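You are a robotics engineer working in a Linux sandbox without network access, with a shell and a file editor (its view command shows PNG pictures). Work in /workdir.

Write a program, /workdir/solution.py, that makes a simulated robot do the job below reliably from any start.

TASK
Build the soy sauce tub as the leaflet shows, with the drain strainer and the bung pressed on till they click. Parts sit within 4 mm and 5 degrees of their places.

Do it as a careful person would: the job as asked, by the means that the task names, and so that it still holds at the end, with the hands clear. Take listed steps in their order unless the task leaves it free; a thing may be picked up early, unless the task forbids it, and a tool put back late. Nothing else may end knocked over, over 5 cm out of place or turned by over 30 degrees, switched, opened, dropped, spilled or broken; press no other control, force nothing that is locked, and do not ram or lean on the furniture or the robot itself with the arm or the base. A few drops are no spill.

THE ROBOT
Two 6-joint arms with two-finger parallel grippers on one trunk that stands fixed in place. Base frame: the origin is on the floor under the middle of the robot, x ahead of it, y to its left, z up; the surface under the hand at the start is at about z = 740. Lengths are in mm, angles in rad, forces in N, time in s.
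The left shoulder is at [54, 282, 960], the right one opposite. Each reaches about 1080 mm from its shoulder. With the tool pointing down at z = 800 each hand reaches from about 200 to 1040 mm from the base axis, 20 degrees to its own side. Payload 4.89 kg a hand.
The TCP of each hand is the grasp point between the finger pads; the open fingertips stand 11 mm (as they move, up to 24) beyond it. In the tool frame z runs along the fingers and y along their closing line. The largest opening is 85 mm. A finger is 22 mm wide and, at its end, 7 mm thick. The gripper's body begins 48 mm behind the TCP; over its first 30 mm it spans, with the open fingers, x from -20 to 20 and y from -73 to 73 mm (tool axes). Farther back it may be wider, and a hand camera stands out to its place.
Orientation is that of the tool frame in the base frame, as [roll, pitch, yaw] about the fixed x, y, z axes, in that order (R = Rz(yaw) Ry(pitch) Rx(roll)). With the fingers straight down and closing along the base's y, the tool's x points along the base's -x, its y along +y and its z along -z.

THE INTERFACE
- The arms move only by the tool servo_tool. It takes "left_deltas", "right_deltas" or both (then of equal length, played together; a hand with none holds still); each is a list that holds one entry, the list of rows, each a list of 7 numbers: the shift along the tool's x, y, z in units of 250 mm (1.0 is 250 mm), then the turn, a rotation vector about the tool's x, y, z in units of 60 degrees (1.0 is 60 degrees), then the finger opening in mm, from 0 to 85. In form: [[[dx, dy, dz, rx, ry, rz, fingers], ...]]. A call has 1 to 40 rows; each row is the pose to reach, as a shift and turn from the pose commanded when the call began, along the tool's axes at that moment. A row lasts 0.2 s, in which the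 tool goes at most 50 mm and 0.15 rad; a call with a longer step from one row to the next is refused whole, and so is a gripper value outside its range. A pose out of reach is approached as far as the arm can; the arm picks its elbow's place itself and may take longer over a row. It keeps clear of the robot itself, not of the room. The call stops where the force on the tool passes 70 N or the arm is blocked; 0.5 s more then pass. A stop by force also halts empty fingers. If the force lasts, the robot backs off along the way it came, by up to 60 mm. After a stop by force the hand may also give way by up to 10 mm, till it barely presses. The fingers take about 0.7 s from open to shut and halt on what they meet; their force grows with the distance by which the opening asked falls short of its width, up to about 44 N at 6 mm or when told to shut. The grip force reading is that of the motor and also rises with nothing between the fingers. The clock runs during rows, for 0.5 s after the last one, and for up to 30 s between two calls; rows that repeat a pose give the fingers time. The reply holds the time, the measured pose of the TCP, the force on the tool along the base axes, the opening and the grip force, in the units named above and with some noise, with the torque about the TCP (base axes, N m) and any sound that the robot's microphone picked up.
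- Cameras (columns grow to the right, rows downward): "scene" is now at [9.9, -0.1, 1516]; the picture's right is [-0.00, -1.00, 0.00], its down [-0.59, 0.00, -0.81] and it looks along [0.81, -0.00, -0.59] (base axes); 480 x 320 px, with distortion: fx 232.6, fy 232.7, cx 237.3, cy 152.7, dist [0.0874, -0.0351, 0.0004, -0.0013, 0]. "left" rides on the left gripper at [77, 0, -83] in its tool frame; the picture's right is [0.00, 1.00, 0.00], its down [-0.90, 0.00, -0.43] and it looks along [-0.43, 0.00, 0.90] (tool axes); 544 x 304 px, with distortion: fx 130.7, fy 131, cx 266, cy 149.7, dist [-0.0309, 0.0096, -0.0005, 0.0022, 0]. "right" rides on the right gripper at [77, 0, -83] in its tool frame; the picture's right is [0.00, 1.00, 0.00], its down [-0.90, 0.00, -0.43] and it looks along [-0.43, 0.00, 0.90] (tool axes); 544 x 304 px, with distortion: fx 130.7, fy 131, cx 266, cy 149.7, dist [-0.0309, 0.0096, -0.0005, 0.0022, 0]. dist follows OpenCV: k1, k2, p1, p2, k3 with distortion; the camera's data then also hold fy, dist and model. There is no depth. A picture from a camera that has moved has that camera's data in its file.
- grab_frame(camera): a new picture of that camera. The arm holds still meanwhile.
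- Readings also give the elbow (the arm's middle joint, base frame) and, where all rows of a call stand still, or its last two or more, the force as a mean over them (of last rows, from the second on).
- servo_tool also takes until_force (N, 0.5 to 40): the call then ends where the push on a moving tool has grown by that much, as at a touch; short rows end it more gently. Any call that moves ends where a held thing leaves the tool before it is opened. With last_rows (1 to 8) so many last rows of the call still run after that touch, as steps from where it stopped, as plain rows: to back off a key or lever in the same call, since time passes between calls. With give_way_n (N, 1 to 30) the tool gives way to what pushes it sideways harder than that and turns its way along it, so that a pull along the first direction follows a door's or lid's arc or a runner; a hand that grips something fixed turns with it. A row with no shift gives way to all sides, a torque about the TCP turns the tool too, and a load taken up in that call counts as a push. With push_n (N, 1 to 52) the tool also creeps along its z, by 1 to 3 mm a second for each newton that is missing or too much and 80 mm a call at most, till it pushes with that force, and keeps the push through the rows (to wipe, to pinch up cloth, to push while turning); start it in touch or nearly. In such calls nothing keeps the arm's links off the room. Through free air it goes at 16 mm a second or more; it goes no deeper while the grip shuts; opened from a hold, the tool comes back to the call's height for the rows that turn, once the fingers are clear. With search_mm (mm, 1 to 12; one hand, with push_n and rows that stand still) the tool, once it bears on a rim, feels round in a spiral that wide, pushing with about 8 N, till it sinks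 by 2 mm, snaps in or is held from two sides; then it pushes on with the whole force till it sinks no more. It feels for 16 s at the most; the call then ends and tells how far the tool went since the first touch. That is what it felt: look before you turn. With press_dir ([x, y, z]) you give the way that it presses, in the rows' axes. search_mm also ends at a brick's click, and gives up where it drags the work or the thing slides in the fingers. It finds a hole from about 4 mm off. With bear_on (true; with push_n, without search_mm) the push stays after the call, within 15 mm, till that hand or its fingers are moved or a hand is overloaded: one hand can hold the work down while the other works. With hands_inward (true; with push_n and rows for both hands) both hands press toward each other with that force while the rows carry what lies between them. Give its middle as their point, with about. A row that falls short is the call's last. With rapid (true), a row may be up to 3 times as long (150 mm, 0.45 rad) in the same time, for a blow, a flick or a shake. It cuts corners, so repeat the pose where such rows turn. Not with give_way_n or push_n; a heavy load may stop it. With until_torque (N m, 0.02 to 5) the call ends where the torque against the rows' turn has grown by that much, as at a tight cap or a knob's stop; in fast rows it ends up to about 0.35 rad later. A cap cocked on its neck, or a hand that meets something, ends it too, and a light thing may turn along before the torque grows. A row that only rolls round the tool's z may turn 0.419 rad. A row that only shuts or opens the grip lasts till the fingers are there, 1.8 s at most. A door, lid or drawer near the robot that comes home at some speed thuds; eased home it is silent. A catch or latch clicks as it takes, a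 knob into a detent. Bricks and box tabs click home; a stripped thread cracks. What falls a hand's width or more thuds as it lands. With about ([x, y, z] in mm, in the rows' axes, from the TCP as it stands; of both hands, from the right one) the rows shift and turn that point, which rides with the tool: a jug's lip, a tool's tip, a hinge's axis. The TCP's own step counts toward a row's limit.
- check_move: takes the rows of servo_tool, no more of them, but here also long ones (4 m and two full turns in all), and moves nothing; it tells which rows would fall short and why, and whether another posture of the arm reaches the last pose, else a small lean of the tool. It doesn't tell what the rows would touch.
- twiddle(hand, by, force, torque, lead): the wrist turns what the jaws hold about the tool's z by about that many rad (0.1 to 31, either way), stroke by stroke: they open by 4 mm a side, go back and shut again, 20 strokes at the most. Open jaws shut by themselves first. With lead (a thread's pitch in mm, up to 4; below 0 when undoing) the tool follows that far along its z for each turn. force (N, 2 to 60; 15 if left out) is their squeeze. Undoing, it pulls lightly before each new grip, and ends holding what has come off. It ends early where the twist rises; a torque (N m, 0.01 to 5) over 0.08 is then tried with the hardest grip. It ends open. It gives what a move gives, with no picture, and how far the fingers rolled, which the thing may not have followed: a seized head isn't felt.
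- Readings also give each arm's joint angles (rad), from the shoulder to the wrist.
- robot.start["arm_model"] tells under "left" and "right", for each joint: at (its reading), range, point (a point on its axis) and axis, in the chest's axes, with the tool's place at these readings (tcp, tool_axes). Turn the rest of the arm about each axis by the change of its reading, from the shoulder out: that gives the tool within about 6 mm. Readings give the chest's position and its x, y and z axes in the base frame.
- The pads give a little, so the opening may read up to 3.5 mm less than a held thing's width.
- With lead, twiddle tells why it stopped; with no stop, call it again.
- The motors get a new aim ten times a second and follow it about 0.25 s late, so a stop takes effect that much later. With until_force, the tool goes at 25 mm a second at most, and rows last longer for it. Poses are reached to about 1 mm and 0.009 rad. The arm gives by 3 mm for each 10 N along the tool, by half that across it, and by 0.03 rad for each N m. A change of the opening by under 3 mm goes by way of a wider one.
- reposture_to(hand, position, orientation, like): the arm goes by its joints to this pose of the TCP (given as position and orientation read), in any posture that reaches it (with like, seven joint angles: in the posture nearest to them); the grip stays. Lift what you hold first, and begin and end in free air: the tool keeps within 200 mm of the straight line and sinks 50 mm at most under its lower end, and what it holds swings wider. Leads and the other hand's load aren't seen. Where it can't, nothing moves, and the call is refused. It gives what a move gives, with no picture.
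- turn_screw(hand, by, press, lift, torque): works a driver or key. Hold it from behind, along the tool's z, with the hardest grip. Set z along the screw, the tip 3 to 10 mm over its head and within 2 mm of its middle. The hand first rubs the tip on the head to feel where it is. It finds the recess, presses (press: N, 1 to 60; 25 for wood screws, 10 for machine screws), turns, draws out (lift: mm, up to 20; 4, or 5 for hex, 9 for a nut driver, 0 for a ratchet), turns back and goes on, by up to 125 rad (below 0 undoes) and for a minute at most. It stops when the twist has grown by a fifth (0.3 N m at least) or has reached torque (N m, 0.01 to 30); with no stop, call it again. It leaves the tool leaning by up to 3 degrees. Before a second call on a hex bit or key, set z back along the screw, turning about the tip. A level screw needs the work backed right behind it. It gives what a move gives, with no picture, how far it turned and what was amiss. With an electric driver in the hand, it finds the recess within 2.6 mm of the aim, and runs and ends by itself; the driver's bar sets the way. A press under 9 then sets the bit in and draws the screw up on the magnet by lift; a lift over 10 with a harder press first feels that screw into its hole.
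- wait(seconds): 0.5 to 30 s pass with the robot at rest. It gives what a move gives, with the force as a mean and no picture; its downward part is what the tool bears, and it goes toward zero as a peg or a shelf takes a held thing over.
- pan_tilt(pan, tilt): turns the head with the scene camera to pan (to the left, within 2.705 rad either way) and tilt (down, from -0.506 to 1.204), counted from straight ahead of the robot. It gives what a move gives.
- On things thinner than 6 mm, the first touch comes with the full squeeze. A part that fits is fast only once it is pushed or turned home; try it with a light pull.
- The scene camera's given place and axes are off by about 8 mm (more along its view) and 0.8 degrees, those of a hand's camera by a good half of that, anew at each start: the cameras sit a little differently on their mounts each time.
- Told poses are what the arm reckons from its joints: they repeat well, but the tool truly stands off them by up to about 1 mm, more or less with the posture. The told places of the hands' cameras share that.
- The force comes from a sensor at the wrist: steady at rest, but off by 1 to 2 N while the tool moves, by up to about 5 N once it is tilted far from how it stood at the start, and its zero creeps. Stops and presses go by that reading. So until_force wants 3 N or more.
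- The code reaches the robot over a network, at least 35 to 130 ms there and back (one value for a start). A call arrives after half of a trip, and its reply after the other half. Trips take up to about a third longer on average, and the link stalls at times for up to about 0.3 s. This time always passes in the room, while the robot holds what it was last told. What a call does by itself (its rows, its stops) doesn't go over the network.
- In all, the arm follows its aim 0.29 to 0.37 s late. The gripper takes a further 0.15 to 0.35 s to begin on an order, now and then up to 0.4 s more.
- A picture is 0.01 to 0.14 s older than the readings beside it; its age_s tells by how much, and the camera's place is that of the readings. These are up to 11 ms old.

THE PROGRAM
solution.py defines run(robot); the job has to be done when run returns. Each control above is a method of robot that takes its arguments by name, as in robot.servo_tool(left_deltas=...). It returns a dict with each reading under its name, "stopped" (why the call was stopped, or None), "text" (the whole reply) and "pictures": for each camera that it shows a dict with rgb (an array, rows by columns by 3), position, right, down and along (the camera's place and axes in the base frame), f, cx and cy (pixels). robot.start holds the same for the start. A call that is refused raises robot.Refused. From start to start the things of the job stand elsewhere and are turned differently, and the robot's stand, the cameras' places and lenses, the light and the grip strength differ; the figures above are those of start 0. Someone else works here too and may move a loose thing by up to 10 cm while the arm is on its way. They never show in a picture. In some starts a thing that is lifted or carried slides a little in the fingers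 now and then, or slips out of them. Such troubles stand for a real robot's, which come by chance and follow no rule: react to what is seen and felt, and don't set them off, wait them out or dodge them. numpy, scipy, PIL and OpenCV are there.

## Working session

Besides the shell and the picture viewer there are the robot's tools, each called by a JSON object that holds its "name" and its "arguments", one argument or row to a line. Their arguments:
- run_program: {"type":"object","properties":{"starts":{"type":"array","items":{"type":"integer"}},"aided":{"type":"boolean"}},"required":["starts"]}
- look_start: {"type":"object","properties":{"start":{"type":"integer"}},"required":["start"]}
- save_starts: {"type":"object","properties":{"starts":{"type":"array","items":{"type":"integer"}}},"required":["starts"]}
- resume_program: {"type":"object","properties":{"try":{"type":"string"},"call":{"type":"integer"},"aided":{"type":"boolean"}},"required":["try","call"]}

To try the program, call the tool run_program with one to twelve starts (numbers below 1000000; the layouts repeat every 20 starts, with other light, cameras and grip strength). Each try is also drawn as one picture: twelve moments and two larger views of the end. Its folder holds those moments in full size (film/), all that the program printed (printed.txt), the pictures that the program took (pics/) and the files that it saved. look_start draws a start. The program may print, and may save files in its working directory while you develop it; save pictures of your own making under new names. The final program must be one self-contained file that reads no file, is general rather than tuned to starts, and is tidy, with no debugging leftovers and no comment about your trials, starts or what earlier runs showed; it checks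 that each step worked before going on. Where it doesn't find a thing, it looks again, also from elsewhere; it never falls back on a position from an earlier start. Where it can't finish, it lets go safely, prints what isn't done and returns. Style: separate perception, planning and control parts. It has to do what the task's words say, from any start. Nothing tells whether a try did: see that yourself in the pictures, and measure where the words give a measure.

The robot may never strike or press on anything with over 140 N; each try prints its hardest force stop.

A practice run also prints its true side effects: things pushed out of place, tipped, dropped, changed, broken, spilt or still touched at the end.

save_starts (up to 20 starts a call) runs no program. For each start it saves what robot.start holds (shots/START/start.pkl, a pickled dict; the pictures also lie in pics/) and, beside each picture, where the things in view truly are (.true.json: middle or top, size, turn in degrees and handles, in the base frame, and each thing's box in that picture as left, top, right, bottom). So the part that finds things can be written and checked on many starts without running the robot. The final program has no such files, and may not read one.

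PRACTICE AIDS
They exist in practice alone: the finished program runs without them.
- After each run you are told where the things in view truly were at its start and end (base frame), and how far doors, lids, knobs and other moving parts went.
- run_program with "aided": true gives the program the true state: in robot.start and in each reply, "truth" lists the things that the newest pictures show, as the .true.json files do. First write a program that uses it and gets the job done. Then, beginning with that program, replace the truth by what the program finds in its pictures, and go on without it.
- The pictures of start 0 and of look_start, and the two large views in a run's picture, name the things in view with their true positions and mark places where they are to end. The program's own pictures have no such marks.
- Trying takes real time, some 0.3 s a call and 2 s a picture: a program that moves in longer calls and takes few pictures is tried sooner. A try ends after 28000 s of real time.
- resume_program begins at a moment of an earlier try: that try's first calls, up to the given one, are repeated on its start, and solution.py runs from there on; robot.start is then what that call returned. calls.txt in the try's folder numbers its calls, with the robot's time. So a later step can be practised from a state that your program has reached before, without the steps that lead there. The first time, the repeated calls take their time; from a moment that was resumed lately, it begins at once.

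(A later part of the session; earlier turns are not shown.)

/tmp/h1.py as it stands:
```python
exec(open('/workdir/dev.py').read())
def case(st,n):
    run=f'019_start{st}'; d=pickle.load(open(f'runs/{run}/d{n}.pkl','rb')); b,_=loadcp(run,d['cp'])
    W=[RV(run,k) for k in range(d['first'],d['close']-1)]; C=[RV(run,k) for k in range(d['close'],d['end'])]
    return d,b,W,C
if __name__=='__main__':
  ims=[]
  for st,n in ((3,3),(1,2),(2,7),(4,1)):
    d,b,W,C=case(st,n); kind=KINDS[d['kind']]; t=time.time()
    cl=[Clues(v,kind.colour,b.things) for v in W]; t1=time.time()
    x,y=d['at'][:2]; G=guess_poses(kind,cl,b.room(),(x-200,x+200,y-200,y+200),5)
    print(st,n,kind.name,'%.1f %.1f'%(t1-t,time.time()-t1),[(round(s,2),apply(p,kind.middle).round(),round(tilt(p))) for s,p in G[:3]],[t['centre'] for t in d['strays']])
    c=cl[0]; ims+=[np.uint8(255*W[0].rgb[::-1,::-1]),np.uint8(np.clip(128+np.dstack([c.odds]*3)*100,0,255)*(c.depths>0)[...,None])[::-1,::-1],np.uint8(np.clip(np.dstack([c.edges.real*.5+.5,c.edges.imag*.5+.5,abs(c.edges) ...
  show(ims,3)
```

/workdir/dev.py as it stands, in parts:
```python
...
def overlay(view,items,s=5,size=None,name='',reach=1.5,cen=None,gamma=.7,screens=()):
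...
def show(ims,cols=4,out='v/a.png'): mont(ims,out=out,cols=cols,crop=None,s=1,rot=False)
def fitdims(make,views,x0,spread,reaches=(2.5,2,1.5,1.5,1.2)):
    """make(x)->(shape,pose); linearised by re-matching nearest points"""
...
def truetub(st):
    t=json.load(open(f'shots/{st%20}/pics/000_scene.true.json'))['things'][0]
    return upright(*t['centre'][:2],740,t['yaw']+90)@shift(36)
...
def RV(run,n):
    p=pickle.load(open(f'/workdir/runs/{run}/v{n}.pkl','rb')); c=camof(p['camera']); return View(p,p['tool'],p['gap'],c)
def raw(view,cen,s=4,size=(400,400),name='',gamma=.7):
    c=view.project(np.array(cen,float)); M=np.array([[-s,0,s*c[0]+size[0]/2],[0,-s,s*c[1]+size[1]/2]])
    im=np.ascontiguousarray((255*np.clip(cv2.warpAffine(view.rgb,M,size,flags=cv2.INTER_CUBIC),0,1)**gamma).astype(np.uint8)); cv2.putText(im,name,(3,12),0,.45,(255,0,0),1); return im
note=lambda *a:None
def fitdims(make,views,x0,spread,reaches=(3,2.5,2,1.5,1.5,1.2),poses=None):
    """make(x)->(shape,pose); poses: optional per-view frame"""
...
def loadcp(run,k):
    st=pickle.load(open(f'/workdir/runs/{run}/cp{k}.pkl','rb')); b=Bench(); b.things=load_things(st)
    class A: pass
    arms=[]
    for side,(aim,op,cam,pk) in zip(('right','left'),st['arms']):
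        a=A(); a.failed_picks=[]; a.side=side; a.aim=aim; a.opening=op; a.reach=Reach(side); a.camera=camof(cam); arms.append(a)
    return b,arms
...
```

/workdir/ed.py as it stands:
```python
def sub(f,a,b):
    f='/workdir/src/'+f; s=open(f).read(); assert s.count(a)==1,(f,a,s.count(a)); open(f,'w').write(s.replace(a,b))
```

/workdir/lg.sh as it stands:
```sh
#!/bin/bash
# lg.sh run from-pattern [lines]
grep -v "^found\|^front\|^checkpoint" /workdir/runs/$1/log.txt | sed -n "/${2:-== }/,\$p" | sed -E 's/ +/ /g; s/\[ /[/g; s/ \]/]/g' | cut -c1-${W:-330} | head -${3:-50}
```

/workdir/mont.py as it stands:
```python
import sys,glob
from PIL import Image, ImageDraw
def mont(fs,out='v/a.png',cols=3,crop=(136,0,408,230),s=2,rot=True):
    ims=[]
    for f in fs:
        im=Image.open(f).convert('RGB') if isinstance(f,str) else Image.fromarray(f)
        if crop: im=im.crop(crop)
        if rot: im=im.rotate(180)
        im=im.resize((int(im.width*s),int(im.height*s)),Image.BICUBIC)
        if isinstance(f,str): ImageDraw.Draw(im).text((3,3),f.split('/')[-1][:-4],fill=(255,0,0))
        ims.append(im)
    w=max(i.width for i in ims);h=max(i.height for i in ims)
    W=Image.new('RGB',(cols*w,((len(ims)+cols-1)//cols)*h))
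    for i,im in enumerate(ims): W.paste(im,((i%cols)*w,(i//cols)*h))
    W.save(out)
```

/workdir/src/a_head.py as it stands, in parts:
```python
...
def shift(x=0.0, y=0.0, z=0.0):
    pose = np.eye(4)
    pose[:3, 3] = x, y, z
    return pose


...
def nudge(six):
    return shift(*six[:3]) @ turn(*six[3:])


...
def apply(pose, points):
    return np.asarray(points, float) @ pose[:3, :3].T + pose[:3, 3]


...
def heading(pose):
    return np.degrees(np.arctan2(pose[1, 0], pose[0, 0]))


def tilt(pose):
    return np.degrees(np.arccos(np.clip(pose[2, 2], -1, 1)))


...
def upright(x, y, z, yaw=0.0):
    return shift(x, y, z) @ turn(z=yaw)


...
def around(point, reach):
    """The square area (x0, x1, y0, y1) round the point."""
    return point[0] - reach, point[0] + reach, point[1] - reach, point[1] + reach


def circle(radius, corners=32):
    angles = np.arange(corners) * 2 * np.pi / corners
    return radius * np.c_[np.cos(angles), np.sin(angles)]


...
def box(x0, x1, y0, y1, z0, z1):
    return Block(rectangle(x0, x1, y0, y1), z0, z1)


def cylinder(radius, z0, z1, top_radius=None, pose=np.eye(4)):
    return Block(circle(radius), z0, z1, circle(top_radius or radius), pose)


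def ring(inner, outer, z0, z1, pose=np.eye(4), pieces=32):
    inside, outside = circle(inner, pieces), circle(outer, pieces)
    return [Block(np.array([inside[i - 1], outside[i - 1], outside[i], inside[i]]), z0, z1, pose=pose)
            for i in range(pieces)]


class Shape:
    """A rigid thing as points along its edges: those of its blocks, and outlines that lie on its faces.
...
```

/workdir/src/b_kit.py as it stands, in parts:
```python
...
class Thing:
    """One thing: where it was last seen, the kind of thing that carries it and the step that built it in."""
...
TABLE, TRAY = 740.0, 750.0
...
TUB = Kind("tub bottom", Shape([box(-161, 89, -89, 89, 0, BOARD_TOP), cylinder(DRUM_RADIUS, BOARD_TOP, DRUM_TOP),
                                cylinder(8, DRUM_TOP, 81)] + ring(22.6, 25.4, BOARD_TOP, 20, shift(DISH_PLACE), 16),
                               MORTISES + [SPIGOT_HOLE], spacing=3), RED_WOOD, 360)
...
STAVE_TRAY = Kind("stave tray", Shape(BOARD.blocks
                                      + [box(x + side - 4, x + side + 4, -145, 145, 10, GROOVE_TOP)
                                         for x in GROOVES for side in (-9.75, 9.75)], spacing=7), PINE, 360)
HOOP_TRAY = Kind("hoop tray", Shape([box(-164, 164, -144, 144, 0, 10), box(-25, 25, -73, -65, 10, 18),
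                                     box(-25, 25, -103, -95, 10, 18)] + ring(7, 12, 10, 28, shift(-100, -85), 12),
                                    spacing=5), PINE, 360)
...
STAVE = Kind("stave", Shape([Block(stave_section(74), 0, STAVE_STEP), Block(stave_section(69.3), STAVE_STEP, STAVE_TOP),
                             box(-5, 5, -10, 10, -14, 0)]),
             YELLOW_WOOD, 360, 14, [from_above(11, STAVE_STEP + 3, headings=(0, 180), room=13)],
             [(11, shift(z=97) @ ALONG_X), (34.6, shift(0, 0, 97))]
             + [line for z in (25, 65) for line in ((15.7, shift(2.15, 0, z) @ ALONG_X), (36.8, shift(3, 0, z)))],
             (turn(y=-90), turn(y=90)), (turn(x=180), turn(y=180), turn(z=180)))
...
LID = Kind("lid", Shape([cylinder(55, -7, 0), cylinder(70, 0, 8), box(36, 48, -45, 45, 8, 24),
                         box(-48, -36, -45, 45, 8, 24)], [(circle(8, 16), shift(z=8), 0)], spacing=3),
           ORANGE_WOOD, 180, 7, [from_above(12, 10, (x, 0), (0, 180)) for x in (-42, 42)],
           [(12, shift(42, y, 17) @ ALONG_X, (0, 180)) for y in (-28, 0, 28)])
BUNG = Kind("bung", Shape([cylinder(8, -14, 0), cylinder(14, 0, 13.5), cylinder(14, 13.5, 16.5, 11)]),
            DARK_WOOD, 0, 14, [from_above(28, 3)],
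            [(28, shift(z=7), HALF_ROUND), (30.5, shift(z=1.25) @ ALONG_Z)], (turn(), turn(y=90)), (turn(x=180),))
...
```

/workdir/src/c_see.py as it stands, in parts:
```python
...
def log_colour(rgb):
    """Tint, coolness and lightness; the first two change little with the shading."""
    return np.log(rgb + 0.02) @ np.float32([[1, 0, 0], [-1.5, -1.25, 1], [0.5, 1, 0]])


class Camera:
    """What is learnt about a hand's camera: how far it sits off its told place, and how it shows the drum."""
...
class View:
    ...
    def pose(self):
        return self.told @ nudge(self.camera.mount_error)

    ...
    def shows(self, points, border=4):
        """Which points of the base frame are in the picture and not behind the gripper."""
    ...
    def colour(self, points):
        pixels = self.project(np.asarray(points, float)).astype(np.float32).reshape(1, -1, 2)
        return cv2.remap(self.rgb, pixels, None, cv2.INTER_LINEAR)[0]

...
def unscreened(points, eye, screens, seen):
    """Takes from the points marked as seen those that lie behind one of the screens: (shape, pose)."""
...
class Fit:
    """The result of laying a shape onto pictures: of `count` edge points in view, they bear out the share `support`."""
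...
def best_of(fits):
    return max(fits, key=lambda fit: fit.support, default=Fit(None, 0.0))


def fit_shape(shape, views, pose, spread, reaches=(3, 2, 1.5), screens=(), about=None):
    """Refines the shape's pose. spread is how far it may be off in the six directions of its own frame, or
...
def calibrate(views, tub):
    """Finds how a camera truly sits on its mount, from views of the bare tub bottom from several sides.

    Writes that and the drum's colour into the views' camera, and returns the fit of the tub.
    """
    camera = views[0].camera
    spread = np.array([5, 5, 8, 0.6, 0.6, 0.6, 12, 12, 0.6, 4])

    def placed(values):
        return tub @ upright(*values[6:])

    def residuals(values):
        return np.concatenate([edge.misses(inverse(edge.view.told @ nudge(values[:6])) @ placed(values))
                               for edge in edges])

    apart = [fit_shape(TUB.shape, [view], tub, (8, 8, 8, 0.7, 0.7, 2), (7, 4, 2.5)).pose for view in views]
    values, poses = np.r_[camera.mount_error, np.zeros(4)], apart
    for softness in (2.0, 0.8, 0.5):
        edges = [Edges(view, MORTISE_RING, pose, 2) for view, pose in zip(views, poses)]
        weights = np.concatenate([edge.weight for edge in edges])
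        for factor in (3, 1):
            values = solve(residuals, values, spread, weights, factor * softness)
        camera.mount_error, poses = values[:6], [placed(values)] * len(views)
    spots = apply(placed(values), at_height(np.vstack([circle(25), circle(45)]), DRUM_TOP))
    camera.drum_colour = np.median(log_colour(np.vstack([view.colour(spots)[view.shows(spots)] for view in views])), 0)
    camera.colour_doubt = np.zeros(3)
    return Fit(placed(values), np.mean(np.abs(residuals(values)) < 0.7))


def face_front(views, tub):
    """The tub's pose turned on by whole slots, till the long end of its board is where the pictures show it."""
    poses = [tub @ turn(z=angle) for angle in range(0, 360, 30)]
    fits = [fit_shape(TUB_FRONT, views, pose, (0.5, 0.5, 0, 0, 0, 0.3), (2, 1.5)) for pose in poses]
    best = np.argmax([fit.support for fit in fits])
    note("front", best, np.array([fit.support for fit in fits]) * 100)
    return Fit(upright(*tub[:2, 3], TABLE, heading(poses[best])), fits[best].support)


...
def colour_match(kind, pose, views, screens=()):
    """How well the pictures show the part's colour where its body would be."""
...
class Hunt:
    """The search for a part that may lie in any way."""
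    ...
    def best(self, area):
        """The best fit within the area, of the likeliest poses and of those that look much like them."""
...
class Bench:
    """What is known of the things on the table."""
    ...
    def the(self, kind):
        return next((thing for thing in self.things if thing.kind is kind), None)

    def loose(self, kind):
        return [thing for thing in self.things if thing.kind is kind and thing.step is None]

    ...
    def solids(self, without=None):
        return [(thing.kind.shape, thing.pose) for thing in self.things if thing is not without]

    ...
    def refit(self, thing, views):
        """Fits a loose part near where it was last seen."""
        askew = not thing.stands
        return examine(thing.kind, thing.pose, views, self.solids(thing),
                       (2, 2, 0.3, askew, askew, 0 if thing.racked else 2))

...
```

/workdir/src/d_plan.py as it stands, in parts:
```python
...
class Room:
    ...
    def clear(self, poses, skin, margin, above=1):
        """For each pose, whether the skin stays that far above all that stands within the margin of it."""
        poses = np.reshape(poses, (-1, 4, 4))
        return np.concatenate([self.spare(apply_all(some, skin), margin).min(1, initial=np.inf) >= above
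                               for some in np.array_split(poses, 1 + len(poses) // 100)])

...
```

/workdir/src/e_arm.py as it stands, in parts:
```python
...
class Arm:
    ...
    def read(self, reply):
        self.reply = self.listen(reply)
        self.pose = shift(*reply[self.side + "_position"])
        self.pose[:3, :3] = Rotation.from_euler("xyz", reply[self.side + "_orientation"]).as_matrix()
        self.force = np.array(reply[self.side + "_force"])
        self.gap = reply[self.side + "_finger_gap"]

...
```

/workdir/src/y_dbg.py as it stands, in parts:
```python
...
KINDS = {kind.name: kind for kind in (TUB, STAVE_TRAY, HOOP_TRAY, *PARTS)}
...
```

View /workdir/v/a.png

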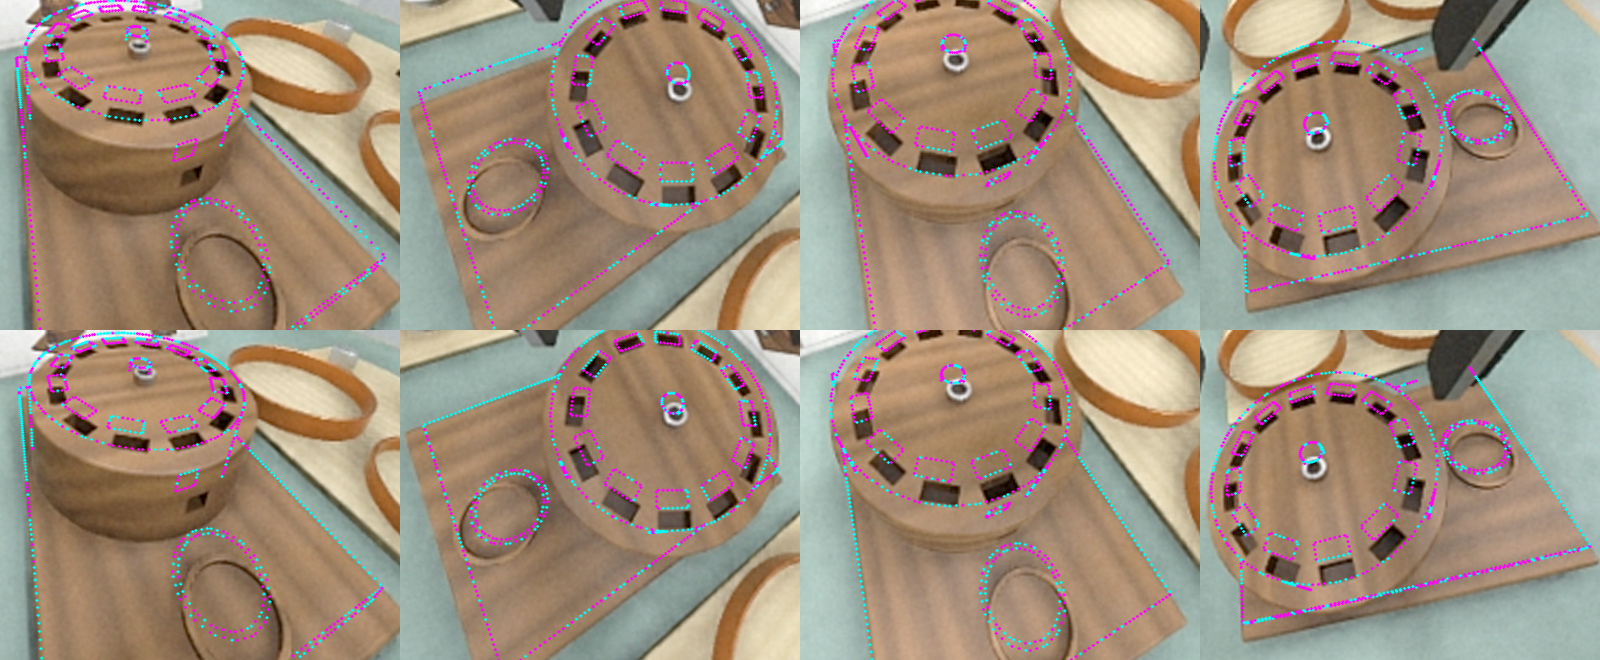

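```bash
cd /workdir && python3 - <<'E'
from ed import sub
sub('c_see.py','''    apart = [fit_shape(TUB.shape, [view], tub, (8, 8, 8, 0.7, 0.7, 2), (7, 4, 2.5)).pose for view in views]
    values, poses = np.r_[camera.mount_error, np.zeros(4)], apart
''','''    def fit_alone(view):
        fits = []
        for offset in sorted(itertools.product(range(-18, 19, 9), range(-18, 19, 9), (0, -12, 12)), key=np.linalg.norm):
            start = shift(*view.pose[:3, :3] @ offset) @ tub
            fits.append(fit_shape(TUB.shape, [view], start, (8, 8, 8, 0.7, 0.7, 2), (7, 4, 2.5, 1.5)))
            if fits[-1].support > 0.75:
                break
        note("alone", len(fits), best_of(fits).support)
        return best_of(fits).pose

    values, poses = np.r_[camera.mount_error, np.zeros(4)], [fit_alone(view) for view in views]
''')
sub('c_see.py','''    best = np.argmax([fit.support for fit in fits])
    note("front", best, np.array([fit.support for fit in fits]) * 100)
    return Fit(upright(*tub[:2, 3], TABLE, heading(poses[best])), fits[best].support)''','''    supports = [fit.support * fit.count / (fit.count + 20) for fit in fits]
    note("front", np.argmax(supports), np.array(supports) * 100)
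    return Fit(upright(*tub[:2, 3], TABLE, heading(poses[np.argmax(supports)])), max(supports))''')
E
cat > /tmp/c.py <<'E'
exec(open('/workdir/dev.py').read())
L=[]; note=lambda *a:L.append(a)
rng=np.random.default_rng(0)
for run in ['020_start19','020_start14','020_start16','020_start25','018_start9']:
  for ns in ((3,4,5,6),(11,12,13,14)):
    for extra_ in (0,1):
      V=[RV(run,n) for n in ns]; c=Camera(); e=extra_*np.r_[rng.normal(0,(6,6,8)),rng.normal(0,.5,3)]
      for v in V: v.camera=c; v.told=v.told@nudge(e)
      tub=truetub(int(run.split('start')[1]))@upright(*extra_*rng.normal(0,5,2),0,extra_*rng.normal(0,2)); L.clear(); t=time.time()
      f=calibrate(V,tub); g=face_front(V,f.pose); print(run,e[:3].round(),'%.2f %.2f'%(f.support,g.support),c.mount_error[:3].round(1),[(l[1],round(float(l[2]),2)) for l in L if l[0]=='alone'],'%.1fs'%(time.time()-t))
E
python3 /tmp/c.py; W=190 ./lg.sh 020_start18 "searched bung" 60 | grep -v "view"; grep -B3 -E "before pick 0.2" runs/020_start25/log.txt
```

```text
020_start19 [ 0. -0.  0.] 0.99 0.88 [0.4 3.4 4.9] [(1, 0.89), (1, 0.89), (1, 0.93), (1, 0.93)] 0.5s
020_start19 [-8. -4.  0.] 0.99 0.87 [7.7 6.9 4.7] [(1, 0.79), (2, 0.88), (1, 0.93), (1, 0.94)] 0.5s
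020_start19 [ 0.  0. -0.] 1.00 0.88 [0.5 8.6 9.5] [(3, 0.92), (3, 0.96), (3, 0.92), (3, 0.9)] 0.9s
020_start19 [-6. -3.  2.] 1.00 0.88 [ 6.  11.2  7.8] [(8, 0.92), (3, 0.95), (8, 0.87), (3, 0.86)] 1.3s
020_start14 [-0. -0.  0.] 0.99 0.84 [-1.   1.2 -4. ] [(1, 0.87), (1, 0.91), (1, 0.96), (1, 0.92)] 0.5s
020_start14 [-2.  9. 16.] 0.99 0.84 [  0.8  -7.6 -19.6] [(45, 0.81), (7, 0.91), (17, 0.96), (19, 0.92)] 4.2s
020_start14 [-0.  0.  0.] 0.97 0.76 [-2.  -1.6 -1.7] [(1, 0.82), (1, 0.92), (1, 0.91), (1, 0.82)] 0.5s
020_start14 [-3.  2. -2.] 0.97 0.76 [ 0.7 -3.4  0.4] [(7, 0.82), (1, 0.92), (7, 0.9), (5, 0.81)] 1.3s
020_start16 [ 0. -0.  0.] 0.98 0.92 [ 1.5 -1.9  2.2] [(1, 0.91), (1, 0.89), (1, 0.96), (1, 0.9)] 0.5s
020_start16 [-4. -2. -9.] 0.98 0.91 [ 5.1  0.1 10.9] [(3, 0.9), (1, 0.9), (3, 0.95), (2, 0.9)] 0.7s
020_start16 [-0.  0. -0.] 0.99 0.82 [  4.8   1.4 -12.2] [(1, 0.81), (1, 0.92), (1, 0.9), (1, 0.9)] 0.5s
020_start16 [-8.  3.  8.] 0.99 0.82 [ 13.1  -1.7 -20.3] [(13, 0.8), (51, 0.92), (9, 0.81), (2, 0.89)] 3.8s
020_start25 [-0.  0. -0.] 0.98 0.85 [-0.6 -8.1 -2.2] [(1, 0.86), (1, 0.89), (1, 0.89), (1, 0.88)] 0.5s
020_start25 [4. 5. 9.] 0.98 0.85 [ -4.9 -13.2 -11.4] [(17, 0.86), (4, 0.89), (17, 0.89), (27, 0.88)] 3.3s
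020_start25 [-0.  0. -0.] 0.99 0.78 [-0.4  0.4  0.3] [(1, 0.9), (1, 0.93), (1, 0.93), (1, 0.91)] 0.5s
020_start25 [6. 8. 9.] 0.99 0.78 [-6.6 -7.9 -9.1] [(17, 0.9), (11, 0.93), (11, 0.93), (17, 0.91)] 3.1s
018_start9 [ 0. -0. -0.] 0.99 0.88 [ 0.6 -0.5 -1.5] [(1, 0.91), (1, 0.92), (1, 0.95), (1, 0.89)] 0.5s
018_start9 [ -3.  -0. -12.] 0.99 0.87 [ 3.5 -0.3 10.4] [(2, 0.91), (2, 0.9), (2, 0.96), (1, 0.89)] 0.7s
018_start9 [-0. -0.  0.] 0.99 0.81 [ 1.2  1.1 -4.4] [(1, 0.84), (1, 0.93), (1, 0.9), (1, 0.86)] 0.5s
018_start9 [0. 5. 3.] 0.99 0.80 [ 0.8 -4.4 -7.4] [(1, 0.84), (4, 0.93), (1, 0.9), (1, 0.86)] 0.7s
searched bung 0.70 [734.9 191.6 763.2] 83.91 -72.59 3
== lid left [700.5 294.2] 20.00 12 618.20
before pick 0.63 352 [0.4 -0.2 -0.2 0. 0. 0.9]
gripped 12.00 [-0.4 -0.3 0.3] [-0.5 -1.5 0.7]
lifted True 19.34 [-1.1 -0.9 -1.1]
in hand 0.71 [0.1 0.9 0.9 -0. -0.8 0.2]
tub 0.71 [1.3 1.3 -0.5 -0. -0. 0.6]
mouth 4 [0.1 0.3 0.4] [-0.5 -1.2 -0.3]
push 5 0.50 [0.1 -0. 0.5] [-0.6 -1.1 1.3]
tub 0.75 [0.3 0.2 0. -0.1 -0. 0.1]
after lid 0.63 350 [0.3 -0.7 0.3 0.7 -1.2 0.1]
== bung left [733.7 191.2] 50.00 28 641.20
before pick 0.81 88 [-0.3 -0.1 0.1 -0.3 0.9 -0.1]
gripped 27.60 [-0.4 -0.2 -0.5] [-0.6 -0.3 1.3]
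lifted True 18.60 [-0.3 -0.4 0.2]
in hand 0.75 [0.1 1. 0.1 3.6 -0.2 0.]
tub 0.89 [-1.7 1.1 -0.1 -0. -0. 0.1]
mouth 4 [-0.4 0.4 -0.4] [0.1 -1.9 1.1]
push 9 14.48 [0.5 0.1 14.5] [1.3 -2.4 2.6]
push 15 12.18 [0.6 0.6 12.2] [0.5 -1.7 0.5]
SEARCH [2.8 -1.9 8.] [-0.1 0.4 6.5] the left tool went since the first touch: [2.3, -2.2, -3.9]
push 9 6.88 [2.7 -1.8 6.9] [0.4 -0.7 1.5]
push 15 6.18 [2.7 -2.2 6.2] [0.4 -1.4 1.5]
heard snap
push 25 1.28 [0.3 -2.8 1.3] [-3.2 0.5 16.6]
push 25 -2.22 [0.4 -3. -2.2] [-5. 1.1 24.]
tub 0.80 [-0.2 0.2 -0.8 0. -0. -0.2]
after bung 0.73 66 [1.9 -0.4 -0.9 0.4 0.3 0.]
tub 0.72 [0.8 -1.4 -0.1 0.1 -0. -0.7]
after bung 0.91 86 [1.5 1. 3.3 -0.4 -0.1 -0.1]
after lid 0.50 307 [-0.4 -1. 0.8 -0.4 0.4 -0.2]
after narrow hoop 0.77 132 [0.3 -0.7 1. -0.4 0.8 0.3]
tub 0.71 [-0. 0.2 1.3 0.1 0.1 -0.1]
after spigot key 0.58 79 [-1.6 1.9 0.7 0.1 -0.5 0.5]
after spigot 0.89 102 [2.2 -0. -0.2 -0.2 -1.7 0.6]
after drip dish 0.81 127 [0.4 -0.3 0.3 0.4 -0.6 0.]
after broad hoop 0.80 110 [-0.9 1.2 0.2 0.1 0.7 -0.]
checkpoint 4 call 85
== stave 1 left [817.6 355.4] 50.00 11 117.60
  view 27 168.00
before pick 0.25 250 [ 0.5 -0.3  0.2  0.   0.  -0. ]
--
checkpoint 5 call 106
== stave 1 left [912.4 353.9] 50.00 11 200.10
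  view 36 206.20
before pick 0.20 250 [ 0.5  0.3  0.1  0.   0.  -0. ]
```

```bash
cd /workdir && cat > stats.py <<'E'
import re,sys,glob,numpy as np,collections
np.set_printoptions(precision=1,suppress=True,linewidth=200)
D=collections.defaultdict(lambda:collections.defaultdict(list))
nums=lambda s:[float(x) for x in re.findall(r'-?\d+\.?\d*',s)]
for f in sum((glob.glob(f'/workdir/runs/{a}*/log.txt') for a in sys.argv[1:]),[]):
    kind=None; last=None
    for l in open(f):
        if l.startswith('== '): kind=re.match(r'== ([a-z ]+?) ?(\d+ )?(left|right)',l).group(1); D[kind]['n'].append(1); last=None
        elif l.startswith('before pick'): D[kind]['hover'].append(nums(l))
        elif l.startswith('gripped'): D[kind]['gap'].append(nums(l)[:1])
        elif l.startswith('in hand'): D[kind]['hand'].append(nums(l))
        elif l.startswith('push'): last=nums(l)[1]
        elif l.startswith('SEARCH'): D[kind]['search'].append(1)
        elif l.startswith('after'):
            k=re.match(r'after ([a-z ]+) ',l).group(1)
            if last is not None: D[kind]['short'].append([last]); D[kind]['after'].append(nums(l)); last=None
            else: D[k]['inspect'].append(nums(l))
for k,d in D.items():
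    print(k,'n',len(d['n']),'searches',len(d['search']))
    for name in ('hover','gap','hand','short','after','inspect'):
        if d[name]:
            a=np.array(d[name]); sup=a.shape[1]>1
            if sup: print('  %-7s sup %s'%(name,(np.percentile(a[:,0],(0,10,50))*100).round()),'mean',a[:,-6:].mean(0),'max',np.abs(a[:,-6:]).max(0))
            else: print('  %-7s'%name,np.percentile(a,(0,50,100)),end='' if name=='gap' and 0 else '\n')
E
python3 stats.py 020; cat > /tmp/c.py <<'E'
exec(open('/workdir/dev.py').read())
ims=[]
for run,cp,n,p in (('020_start25',4,27,(817.6,355.4)),('020_start25',5,36,(912.4,353.9))):
    b,_=loadcp(run,cp); t=min(b.loose(STAVE),key=lambda t:np.linalg.norm(t.pose[:2,3]-p)); v=RV(run,n)
    f=fit_shape(STAVE.shape,[v],t.pose,(2,2,.3,0,0,0),screens=b.solids(t)); pts=apply(f.pose,STAVE.core); seen=unscreened(pts,v.pose[:3,3],b.solids(t),v.shows(pts))
    print(f.support,colour_match(STAVE,f.pose,[v],b.solids(t)),np.percentile(log_colour(v.colour(pts)[seen])-v.camera.drum_colour,(10,50,90),axis=0),v.camera.drum_colour)
    ims+=[raw(v,t.middle,2.5,gamma=1),overlay(v,[(STAVE.shape,f.pose)],2.5,screens=b.solids(t))]
show(ims)
E
python3 /tmp/c.py
```

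```text
drain strainer n 7 searches 0
  hover   sup [53. 56. 61.] mean [-0.1  0.3 -0.1  0.   0.   0.1] max [0.8 0.9 0.3 0.  0.  0.3]
  gap     [35.5 35.5 35.6]
  hand    sup [63. 65. 72.] mean [ 1.4  0.5 -0.9 -0.   0.5  0. ] max [2.2 1.  1.5 0.2 1.2 0. ]
  short   [-1.4 -0.1  0.6]
  after   sup [66. 66. 75.] mean [-0.1 -0.1 -0.2  0.4  1.1  0. ] max [0.2 0.3 0.4 0.8 2.  0.1]
drip dish n 7 searches 4
  hover   sup [73. 77. 88.] mean [ 0.2 -0.8  0.3  0.   0.  -0.1] max [0.3 1.6 0.4 0.  0.  0.3]
  gap     [47.2 47.2 47.4]
  hand    sup [67. 76. 83.] mean [-0.3  0.2  0.7 -0.  -0.1  0. ] max [0.6 0.6 1.  0.2 0.2 0. ]
  short   [0.7 1.1 1.5]
  after   sup [78. 82. 88.] mean [-0.3 -0.2  0.8 -0.2 -0.6  0. ] max [2.  0.6 1.4 0.5 1.3 0.1]
  inspect sup [81. 83. 92.] mean [-0.4 -0.4  0.3  0.4 -0.8  0. ] max [1.6 1.  0.6 0.5 0.9 0. ]
spigot n 7 searches 2
  hover   sup [87. 88. 91.] mean [ 0.1 -1.  -0.   0.   0.  -0.1] max [0.7 1.3 0.1 0.  0.  0.4]
  gap     [21.8 22.1 22.1]
  hand    sup [63. 66. 75.] mean [-0.2 -0.1 -0.2  0.   0.5 -0.1] max [1.  0.5 0.9 0.1 0.8 0.3]
  short   [-1.6  1.9  3.5]
  after   sup [81. 86. 93.] mean [-2.1 -0.1 -0.2  0.1 -0.4 -0.3] max [2.9 0.3 0.5 0.3 0.9 1.4]
  inspect sup [82. 86. 89.] mean [ 0.5  0.1 -0.2 -0.3 -1.7  0.6] max [2.8 0.3 0.3 0.6 1.8 1. ]
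spigot key n 7 searches 2
  hover   sup [50. 63. 89.] mean [ 1.1 -0.  -0.1  0.   0.   0.3] max [3.  0.5 0.2 0.  0.  0.7]
  gap     [31.9 32.  32. ]
  hand    sup [65. 67. 77.] mean [ 0.8 -0.1 -0.6 -0.  -0.6 -0. ] max [1.  0.6 0.9 0.2 1.  0.2]
  short   [-1.4 -0.8 -0.5]
  after   sup [52. 55. 63.] mean [-0.1 -0.   0.4  0.2  0.1 -0.1] max [0.7 0.6 1.1 0.5 1.4 0.3]
  inspect sup [58. 59. 70.] mean [-0.3 -0.1 -0.8 -0.3 -0.5  0.2] max [1.6 1.9 1.7 0.9 0.9 0.5]
stave n 87 searches 6
  hover   sup [20. 60. 72.] mean [0.6 0.1 0.1 0.  0.  0. ] max [2.1 1.9 0.2 0.  0.  0. ]
  gap     [10.8 10.9 15.6]
  hand    sup [59. 66. 74.] mean [ 0.1 -0.   0.6 -0.   0.1  0. ] max [1.5 2.6 1.5 0.7 0.6 0.7]
  short   [-2.8 -0.   2. ]
  after   sup [60. 72. 82.] mean [-0.2 -0.  -0.1 -0.   0.2  0.1] max [1.4 0.8 1.3 0.8 1.2 1.6]
broad hoop n 7 searches 0
  hover   sup [59. 60. 65.] mean [ 0.4 -0.6  0.4  0.   0.  -0.1] max [1.  1.2 0.6 0.  0.  0.4]
  gap     [4.3 4.4 4.5]
  hand    sup [48. 49. 65.] mean [-0.7 -0.3 -0.5  0.1  0.4 -0.1] max [1.1 0.7 0.9 0.5 0.9 0.3]
  short   [-0.5 -0.1  0.2]
  after   sup [75. 78. 88.] mean [-0.5 -0.2 -0.2  0.3 -0.3 -0. ] max [1.8 1.3 0.8 0.9 1.1 0.2]
  inspect sup [77. 77. 80.] mean [-0.7  0.3  0.3  0.1  0.4  0. ] max [1.2 1.3 0.7 0.5 0.8 0. ]
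narrow hoop n 7 searches 0
  hover   sup [53. 57. 70.] mean [ 1.3 -0.7  0.5  0.   0.  -0.2] max [2.3 1.2 0.7 0.  0.  0.5]
  gap     [4.3 4.4 4.5]
  hand    sup [48. 55. 72.] mean [-0.6 -0.5 -0.9  0.   0.6 -0.1] max [1.2 1.  1.3 1.3 1.  0.3]
  short   [-0.7 -0.   0.7]
  after   sup [58. 59. 79.] mean [ 0.1  0.1  0.5 -0.1 -0.3 -0. ] max [0.7 1.1 1.9 0.8 0.9 0.3]
  inspect sup [54. 55. 64.] mean [-0.6 -0.2  0.5  0.1  0.8  0.1] max [2.2 0.7 1.3 1.6 1.4 0.4]
lid n 8 searches 0
  hover   sup [51. 55. 62.] mean [ 1.1 -0.9 -0.1  0.   0.   0.8] max [1.7 1.5 0.3 0.  0.  1.1]
  gap     [12.  12.  12.2]
  hand    sup [50. 59. 68.] mean [ 0.3  0.6  0.9 -0.2 -0.6  0.3] max [0.8 0.9 1.6 0.8 0.9 0.6]
  short   [0.3 0.7 0.9]
  after   sup [62. 63. 66.] mean [ 0.6 -0.1  0.6  0.2 -0.9  0.3] max [0.9 0.7 1.3 0.7 1.5 0.7]
  inspect sup [50. 51. 60.] mean [ 0.4 -0.3  0.1  0.3  1.1 -0.2] max [0.9 1.  0.8 1.  1.7 0.8]
bung n 7 searches 1
  hover   sup [81. 81. 90.] mean [ 0.5  0.4 -0.1 -0.   0.1  0. ] max [2.1 0.9 0.2 0.3 0.9 0.1]
  gap     [27.5 27.6 27.7]
  hand    sup [67. 69. 75.] mean [ 0.1 -0.1 -0.   0.3 -0.2  0. ] max [0.7 1.  0.5 3.6 0.4 0. ]
  short   [-2.7  2.1  2.7]
  after   sup [73. 75. 86.] mean [ 0.6  0.   1.7 -0.1  0.1  0. ] max [1.9 0.4 2.6 0.6 0.4 0. ]
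  inspect sup [40. 70. 90.] mean [ 0.8  0.1  2.2  0.1  0.3 -0. ] max [1.5 1.2 3.3 0.5 1.  0.1]
a groove n 1 searches 0
  hover   sup [99. 99. 99.] mean [-0.2  0.2  0.9 -0.1  0.3  0. ] max [0.2 0.2 0.9 0.1 0.3 0. ]
  gap     [37.1 37.1 37.1]
  hand    sup [90. 90. 90.] mean [ 1.2 -0.1 -0.4  0.1  0.1  0.1] max [1.2 0.1 0.4 0.1 0.1 0.1]
  short   [1.7 1.7 1.7]
  after   sup [84. 84. 84.] mean [-0.2 -1.1  0.1 -0.2 -0.4 -0.1] max [0.2 1.1 0.1 0.2 0.4 0.1]
0.628 0.24342781 [[-0.23 -0.11 -0.32]
 [-0.2  -0.08 -0.23]
 [-0.13 -0.04 -0.11]] [ 0.11 -0.26 -0.79]
0.604 0.1941861 [[-0.24 -0.12 -0.32]
 [-0.2  -0.07 -0.23]
 [-0.14 -0.04 -0.1 ]] [ 0.11 -0.26 -0.79]
```

View /workdir/v/a.png

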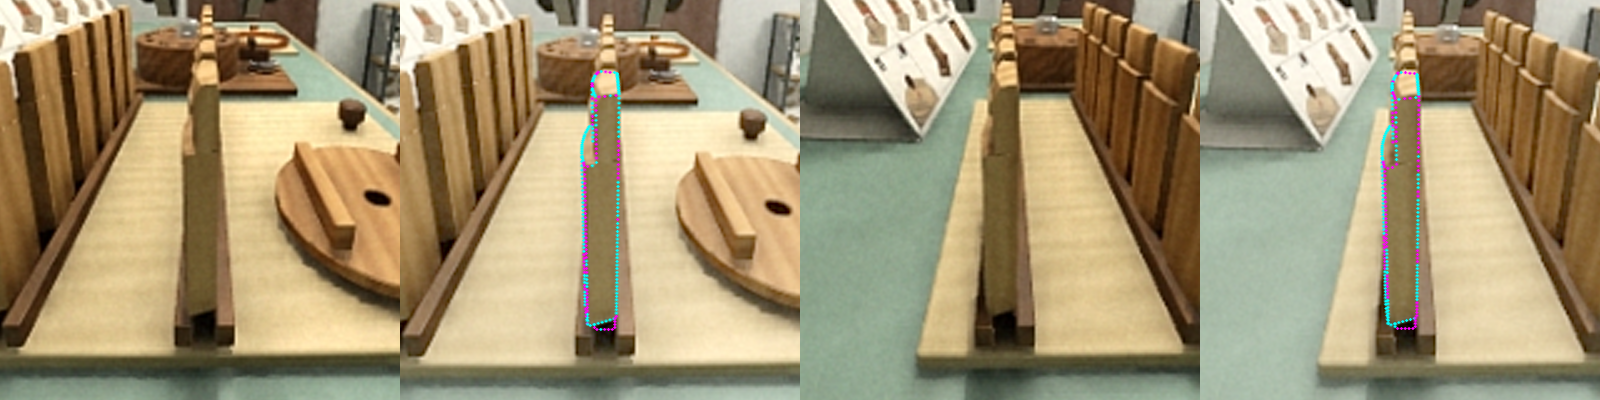

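```bash
cd /workdir && grep -n -A3 "identify lid free 0.65" runs/020_start18/log.txt | head -4; grep -B3 -m1 "after lid 0.50" runs/020_start18/log.txt | head -2; cat > /tmp/c.py <<'E'
exec(open('/workdir/dev.py').read())
import re
run='020_start18'; lines=open(f'runs/{run}/log.txt').read().split('\n')
i=[k for k,l in enumerate(lines) if l.startswith('identify lid free 0.65')][0]; ns=[int(l.split()[1]) for l in lines[i+1:i+4]]
V=[RV(run,n) for n in ns]; f=fit_shape(LID.shape,V,upright(700.5,294.2,757,0.1),(2,2,1,0,0,2)); print(f.support,f.pose[:3,3])
ims=[raw(v,f.pose[:3,3],3,(530,400),gamma=1) for v in V]+[overlay(v,[(LID.shape,f.pose)],3,(530,400),cen=f.pose[:3,3]) for v in V]
show(ims,3)
def make(x): return Shape([cylinder(55,-7,0),cylinder(x[0],0,x[1]),box(x[2],x[3],-x[4],x[4],x[1],x[5]),box(-x[3],-x[2],-x[4],x[4],x[1],x[5])],[(circle(x[6],16),shift(z=x[1]),0)],spacing=3),upright(*x[7:11])
print(fitdims(make,V,[70,8,36,48,45,24,8,*f.pose[:3,3],heading(f.pose)],[3]*11))
E
python3 /tmp/c.py
```

```text
334:identify lid free 0.65 [699.9 295.  764.9] 0.88 hints [39.6 63.8]
335-  view 75 587.10
336-  view 76 591.10
337-  view 77 598.20
  view 87 701.20
tub 0.72 [ 0.8 -1.4 -0.1  0.1 -0.  -0.7]
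0.6410256410256411 [700.76 293.88 756.76]
(array([ 69.58,   7.46,  36.74,  47.58,  44.87,  25.47,   9.17, 700.39, 293.94, 756.78,  -0.07]), np.float64(0.7829747427502338))
```

View /workdir/v/a.png

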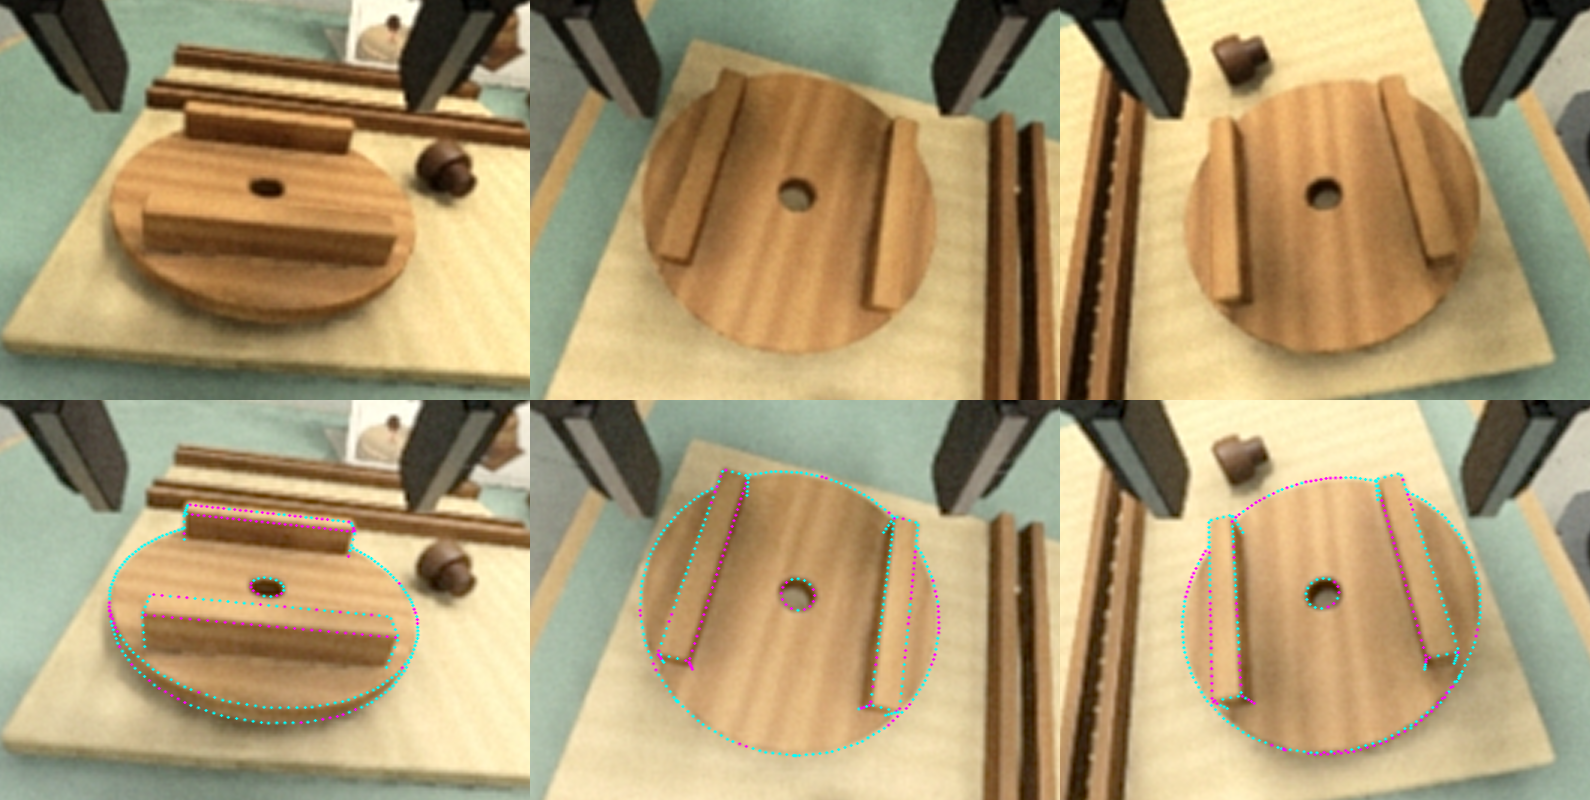

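```bash
cd /workdir && cat > /tmp/c.py <<'E'
__name__='x'; exec(open('/tmp/h1.py').read())
run='020_start18'; V=[RV(run,n) for n in (78,79,80)]
b=Bench(); b.things=[Thing(STAVE_TRAY,upright(788,235,740)),Thing(HOOP_TRAY,upright(788,-325,740))]
f=Hunt(BUNG,V,b).best(around((735,191),30)); print(f.support,tilt(f.pose))
def make(x): return Shape([cylinder(x[0],-x[1],0),cylinder(x[2],0,x[3]),cylinder(x[2],x[3],x[4],x[5])]),f.pose@nudge(np.r_[x[6:11],0])
x,s=fitdims(make,V,[8,14,14,13.5,16.5,11,0,0,0,0,0],[2]*9+[5,5]); print(x,s,tilt(make(x)[1]))
ims=[raw(v,f.pose[:3,3],8,(260,260),gamma=.8) for v in V]+[overlay(v,[make(x)],8,(260,260),cen=f.pose[:3,3]) for v in V]
# hover views of the strainer and the hoops
import re
def hovers(name):
    out=[]
    for st in (14,15,16,17,18,24,25):
        run=f'020_start{st}'; L=open(f'runs/{run}/log.txt').read().split('\n'); i=[k for k,l in enumerate(L) if l.startswith('== '+name)][0]
        b,_=loadcp(run,int(L[i-1].split()[1])); t=b.the(KINDS[name]); v=RV(run,int(L[i+1].split()[1])); out.append((v,b.refit(t,[v]).pose))
    return out
for name,make,x0 in (('drain strainer',lambda x:(Shape([cylinder(x[0],0,x[1]),cylinder(x[0],x[1],x[2],x[3])]),np.eye(4)),[18,22,26.5,15.7]),
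    ('broad hoop',lambda x:(Shape(ring(x[0],x[1],0,x[2]),spacing=4),np.eye(4)),[75,78,26]),('narrow hoop',lambda x:(Shape(ring(x[0],x[1],0,x[2]),spacing=4),np.eye(4)),[70.5,73.5,16])):
    H=hovers(name); V=[h[0] for h in H]; P=[h[1] for h in H]
    for it in range(3):
        x,s=fitdims(make,V,x0,[2]*len(x0),poses=P); F=[fit_shape(make(x)[0],[v],p,(2,2,.3,0,0,0)) for v,p in zip(V,P)]; P=[f.pose for f in F]
    print(name,x,s,np.array([f.support for f in F]))
    big='hoop' in name
    for v,p in list(zip(V,P))[:3]: ims+=[raw(v,p[:3,3],1.6 if big else 6,(260,260),gamma=.8),overlay(v,[(make(x)[0],p)],1.6 if big else 6,(260,260),cen=p[:3,3])]
show(ims[:18],6)
E
python3 /tmp/c.py
```

```text
0.7476923076923077 84.92718361537308
[ 7.85 12.07 14.02 15.61 18.98  7.63  0.09  0.07 -1.52 -0.55 -0.42] 0.7087087087087087 85.50212835402316
drain strainer [18.   22.26 27.57 14.52] 0.6835978835978836 [0.8  0.76 0.73 0.76 0.77 0.83 0.72]
broad hoop [75.96 78.11 26.21] 0.7042682926829268 [0.74 0.8  0.74 0.77 0.88 0.85 0.72]
narrow hoop [71.45 73.56 16.32] 0.7010568696527428 [0.78 0.73 0.74 0.78 0.8  0.79 0.66]
```

View /workdir/v/a.png

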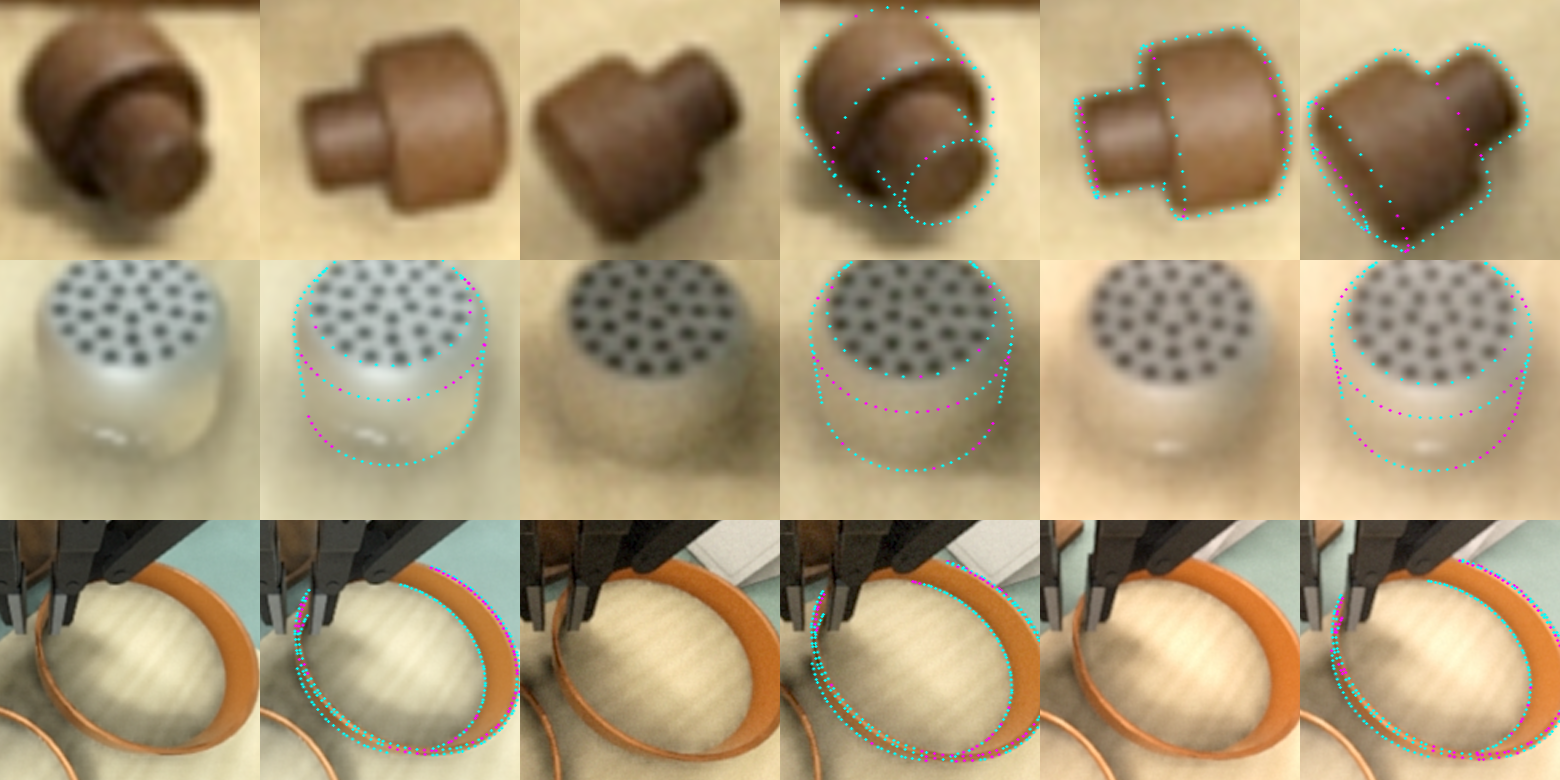

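```bash
cd /workdir && cat > /tmp/c.py <<'E'
__name__='x'; exec(open('/tmp/h1.py').read())
run='020_start18'; V=[RV(run,n) for n in (78,79,80)]
b=Bench(); b.things=[Thing(STAVE_TRAY,upright(788,235,740)),Thing(HOOP_TRAY,upright(788,-325,740))]
f=Hunt(BUNG,V,b).best(around((735,191),30)); print(f.support,tilt(f.pose))
def make(x): return Shape([cylinder(x[0],-x[1],0),cylinder(x[2],0,x[3],x[11]),cylinder(x[11],x[3],x[4],x[5])]),f.pose@nudge(np.r_[x[6:11],0])
x,s=fitdims(make,V,[8,12,14,15,18,9,0,0,-1.5,0,0,14],[2]*9+[5,5,2]); print(x,s,tilt(make(x)[1]))
E
python3 /tmp/c.py
```

```text
0.7476923076923077 84.92718361537308
[ 7.88 11.81 13.71 15.52 19.75  6.19  0.08  0.01 -1.71 -1.33 -0.15 14.34] 0.7366863905325444 86.26778983357705
```

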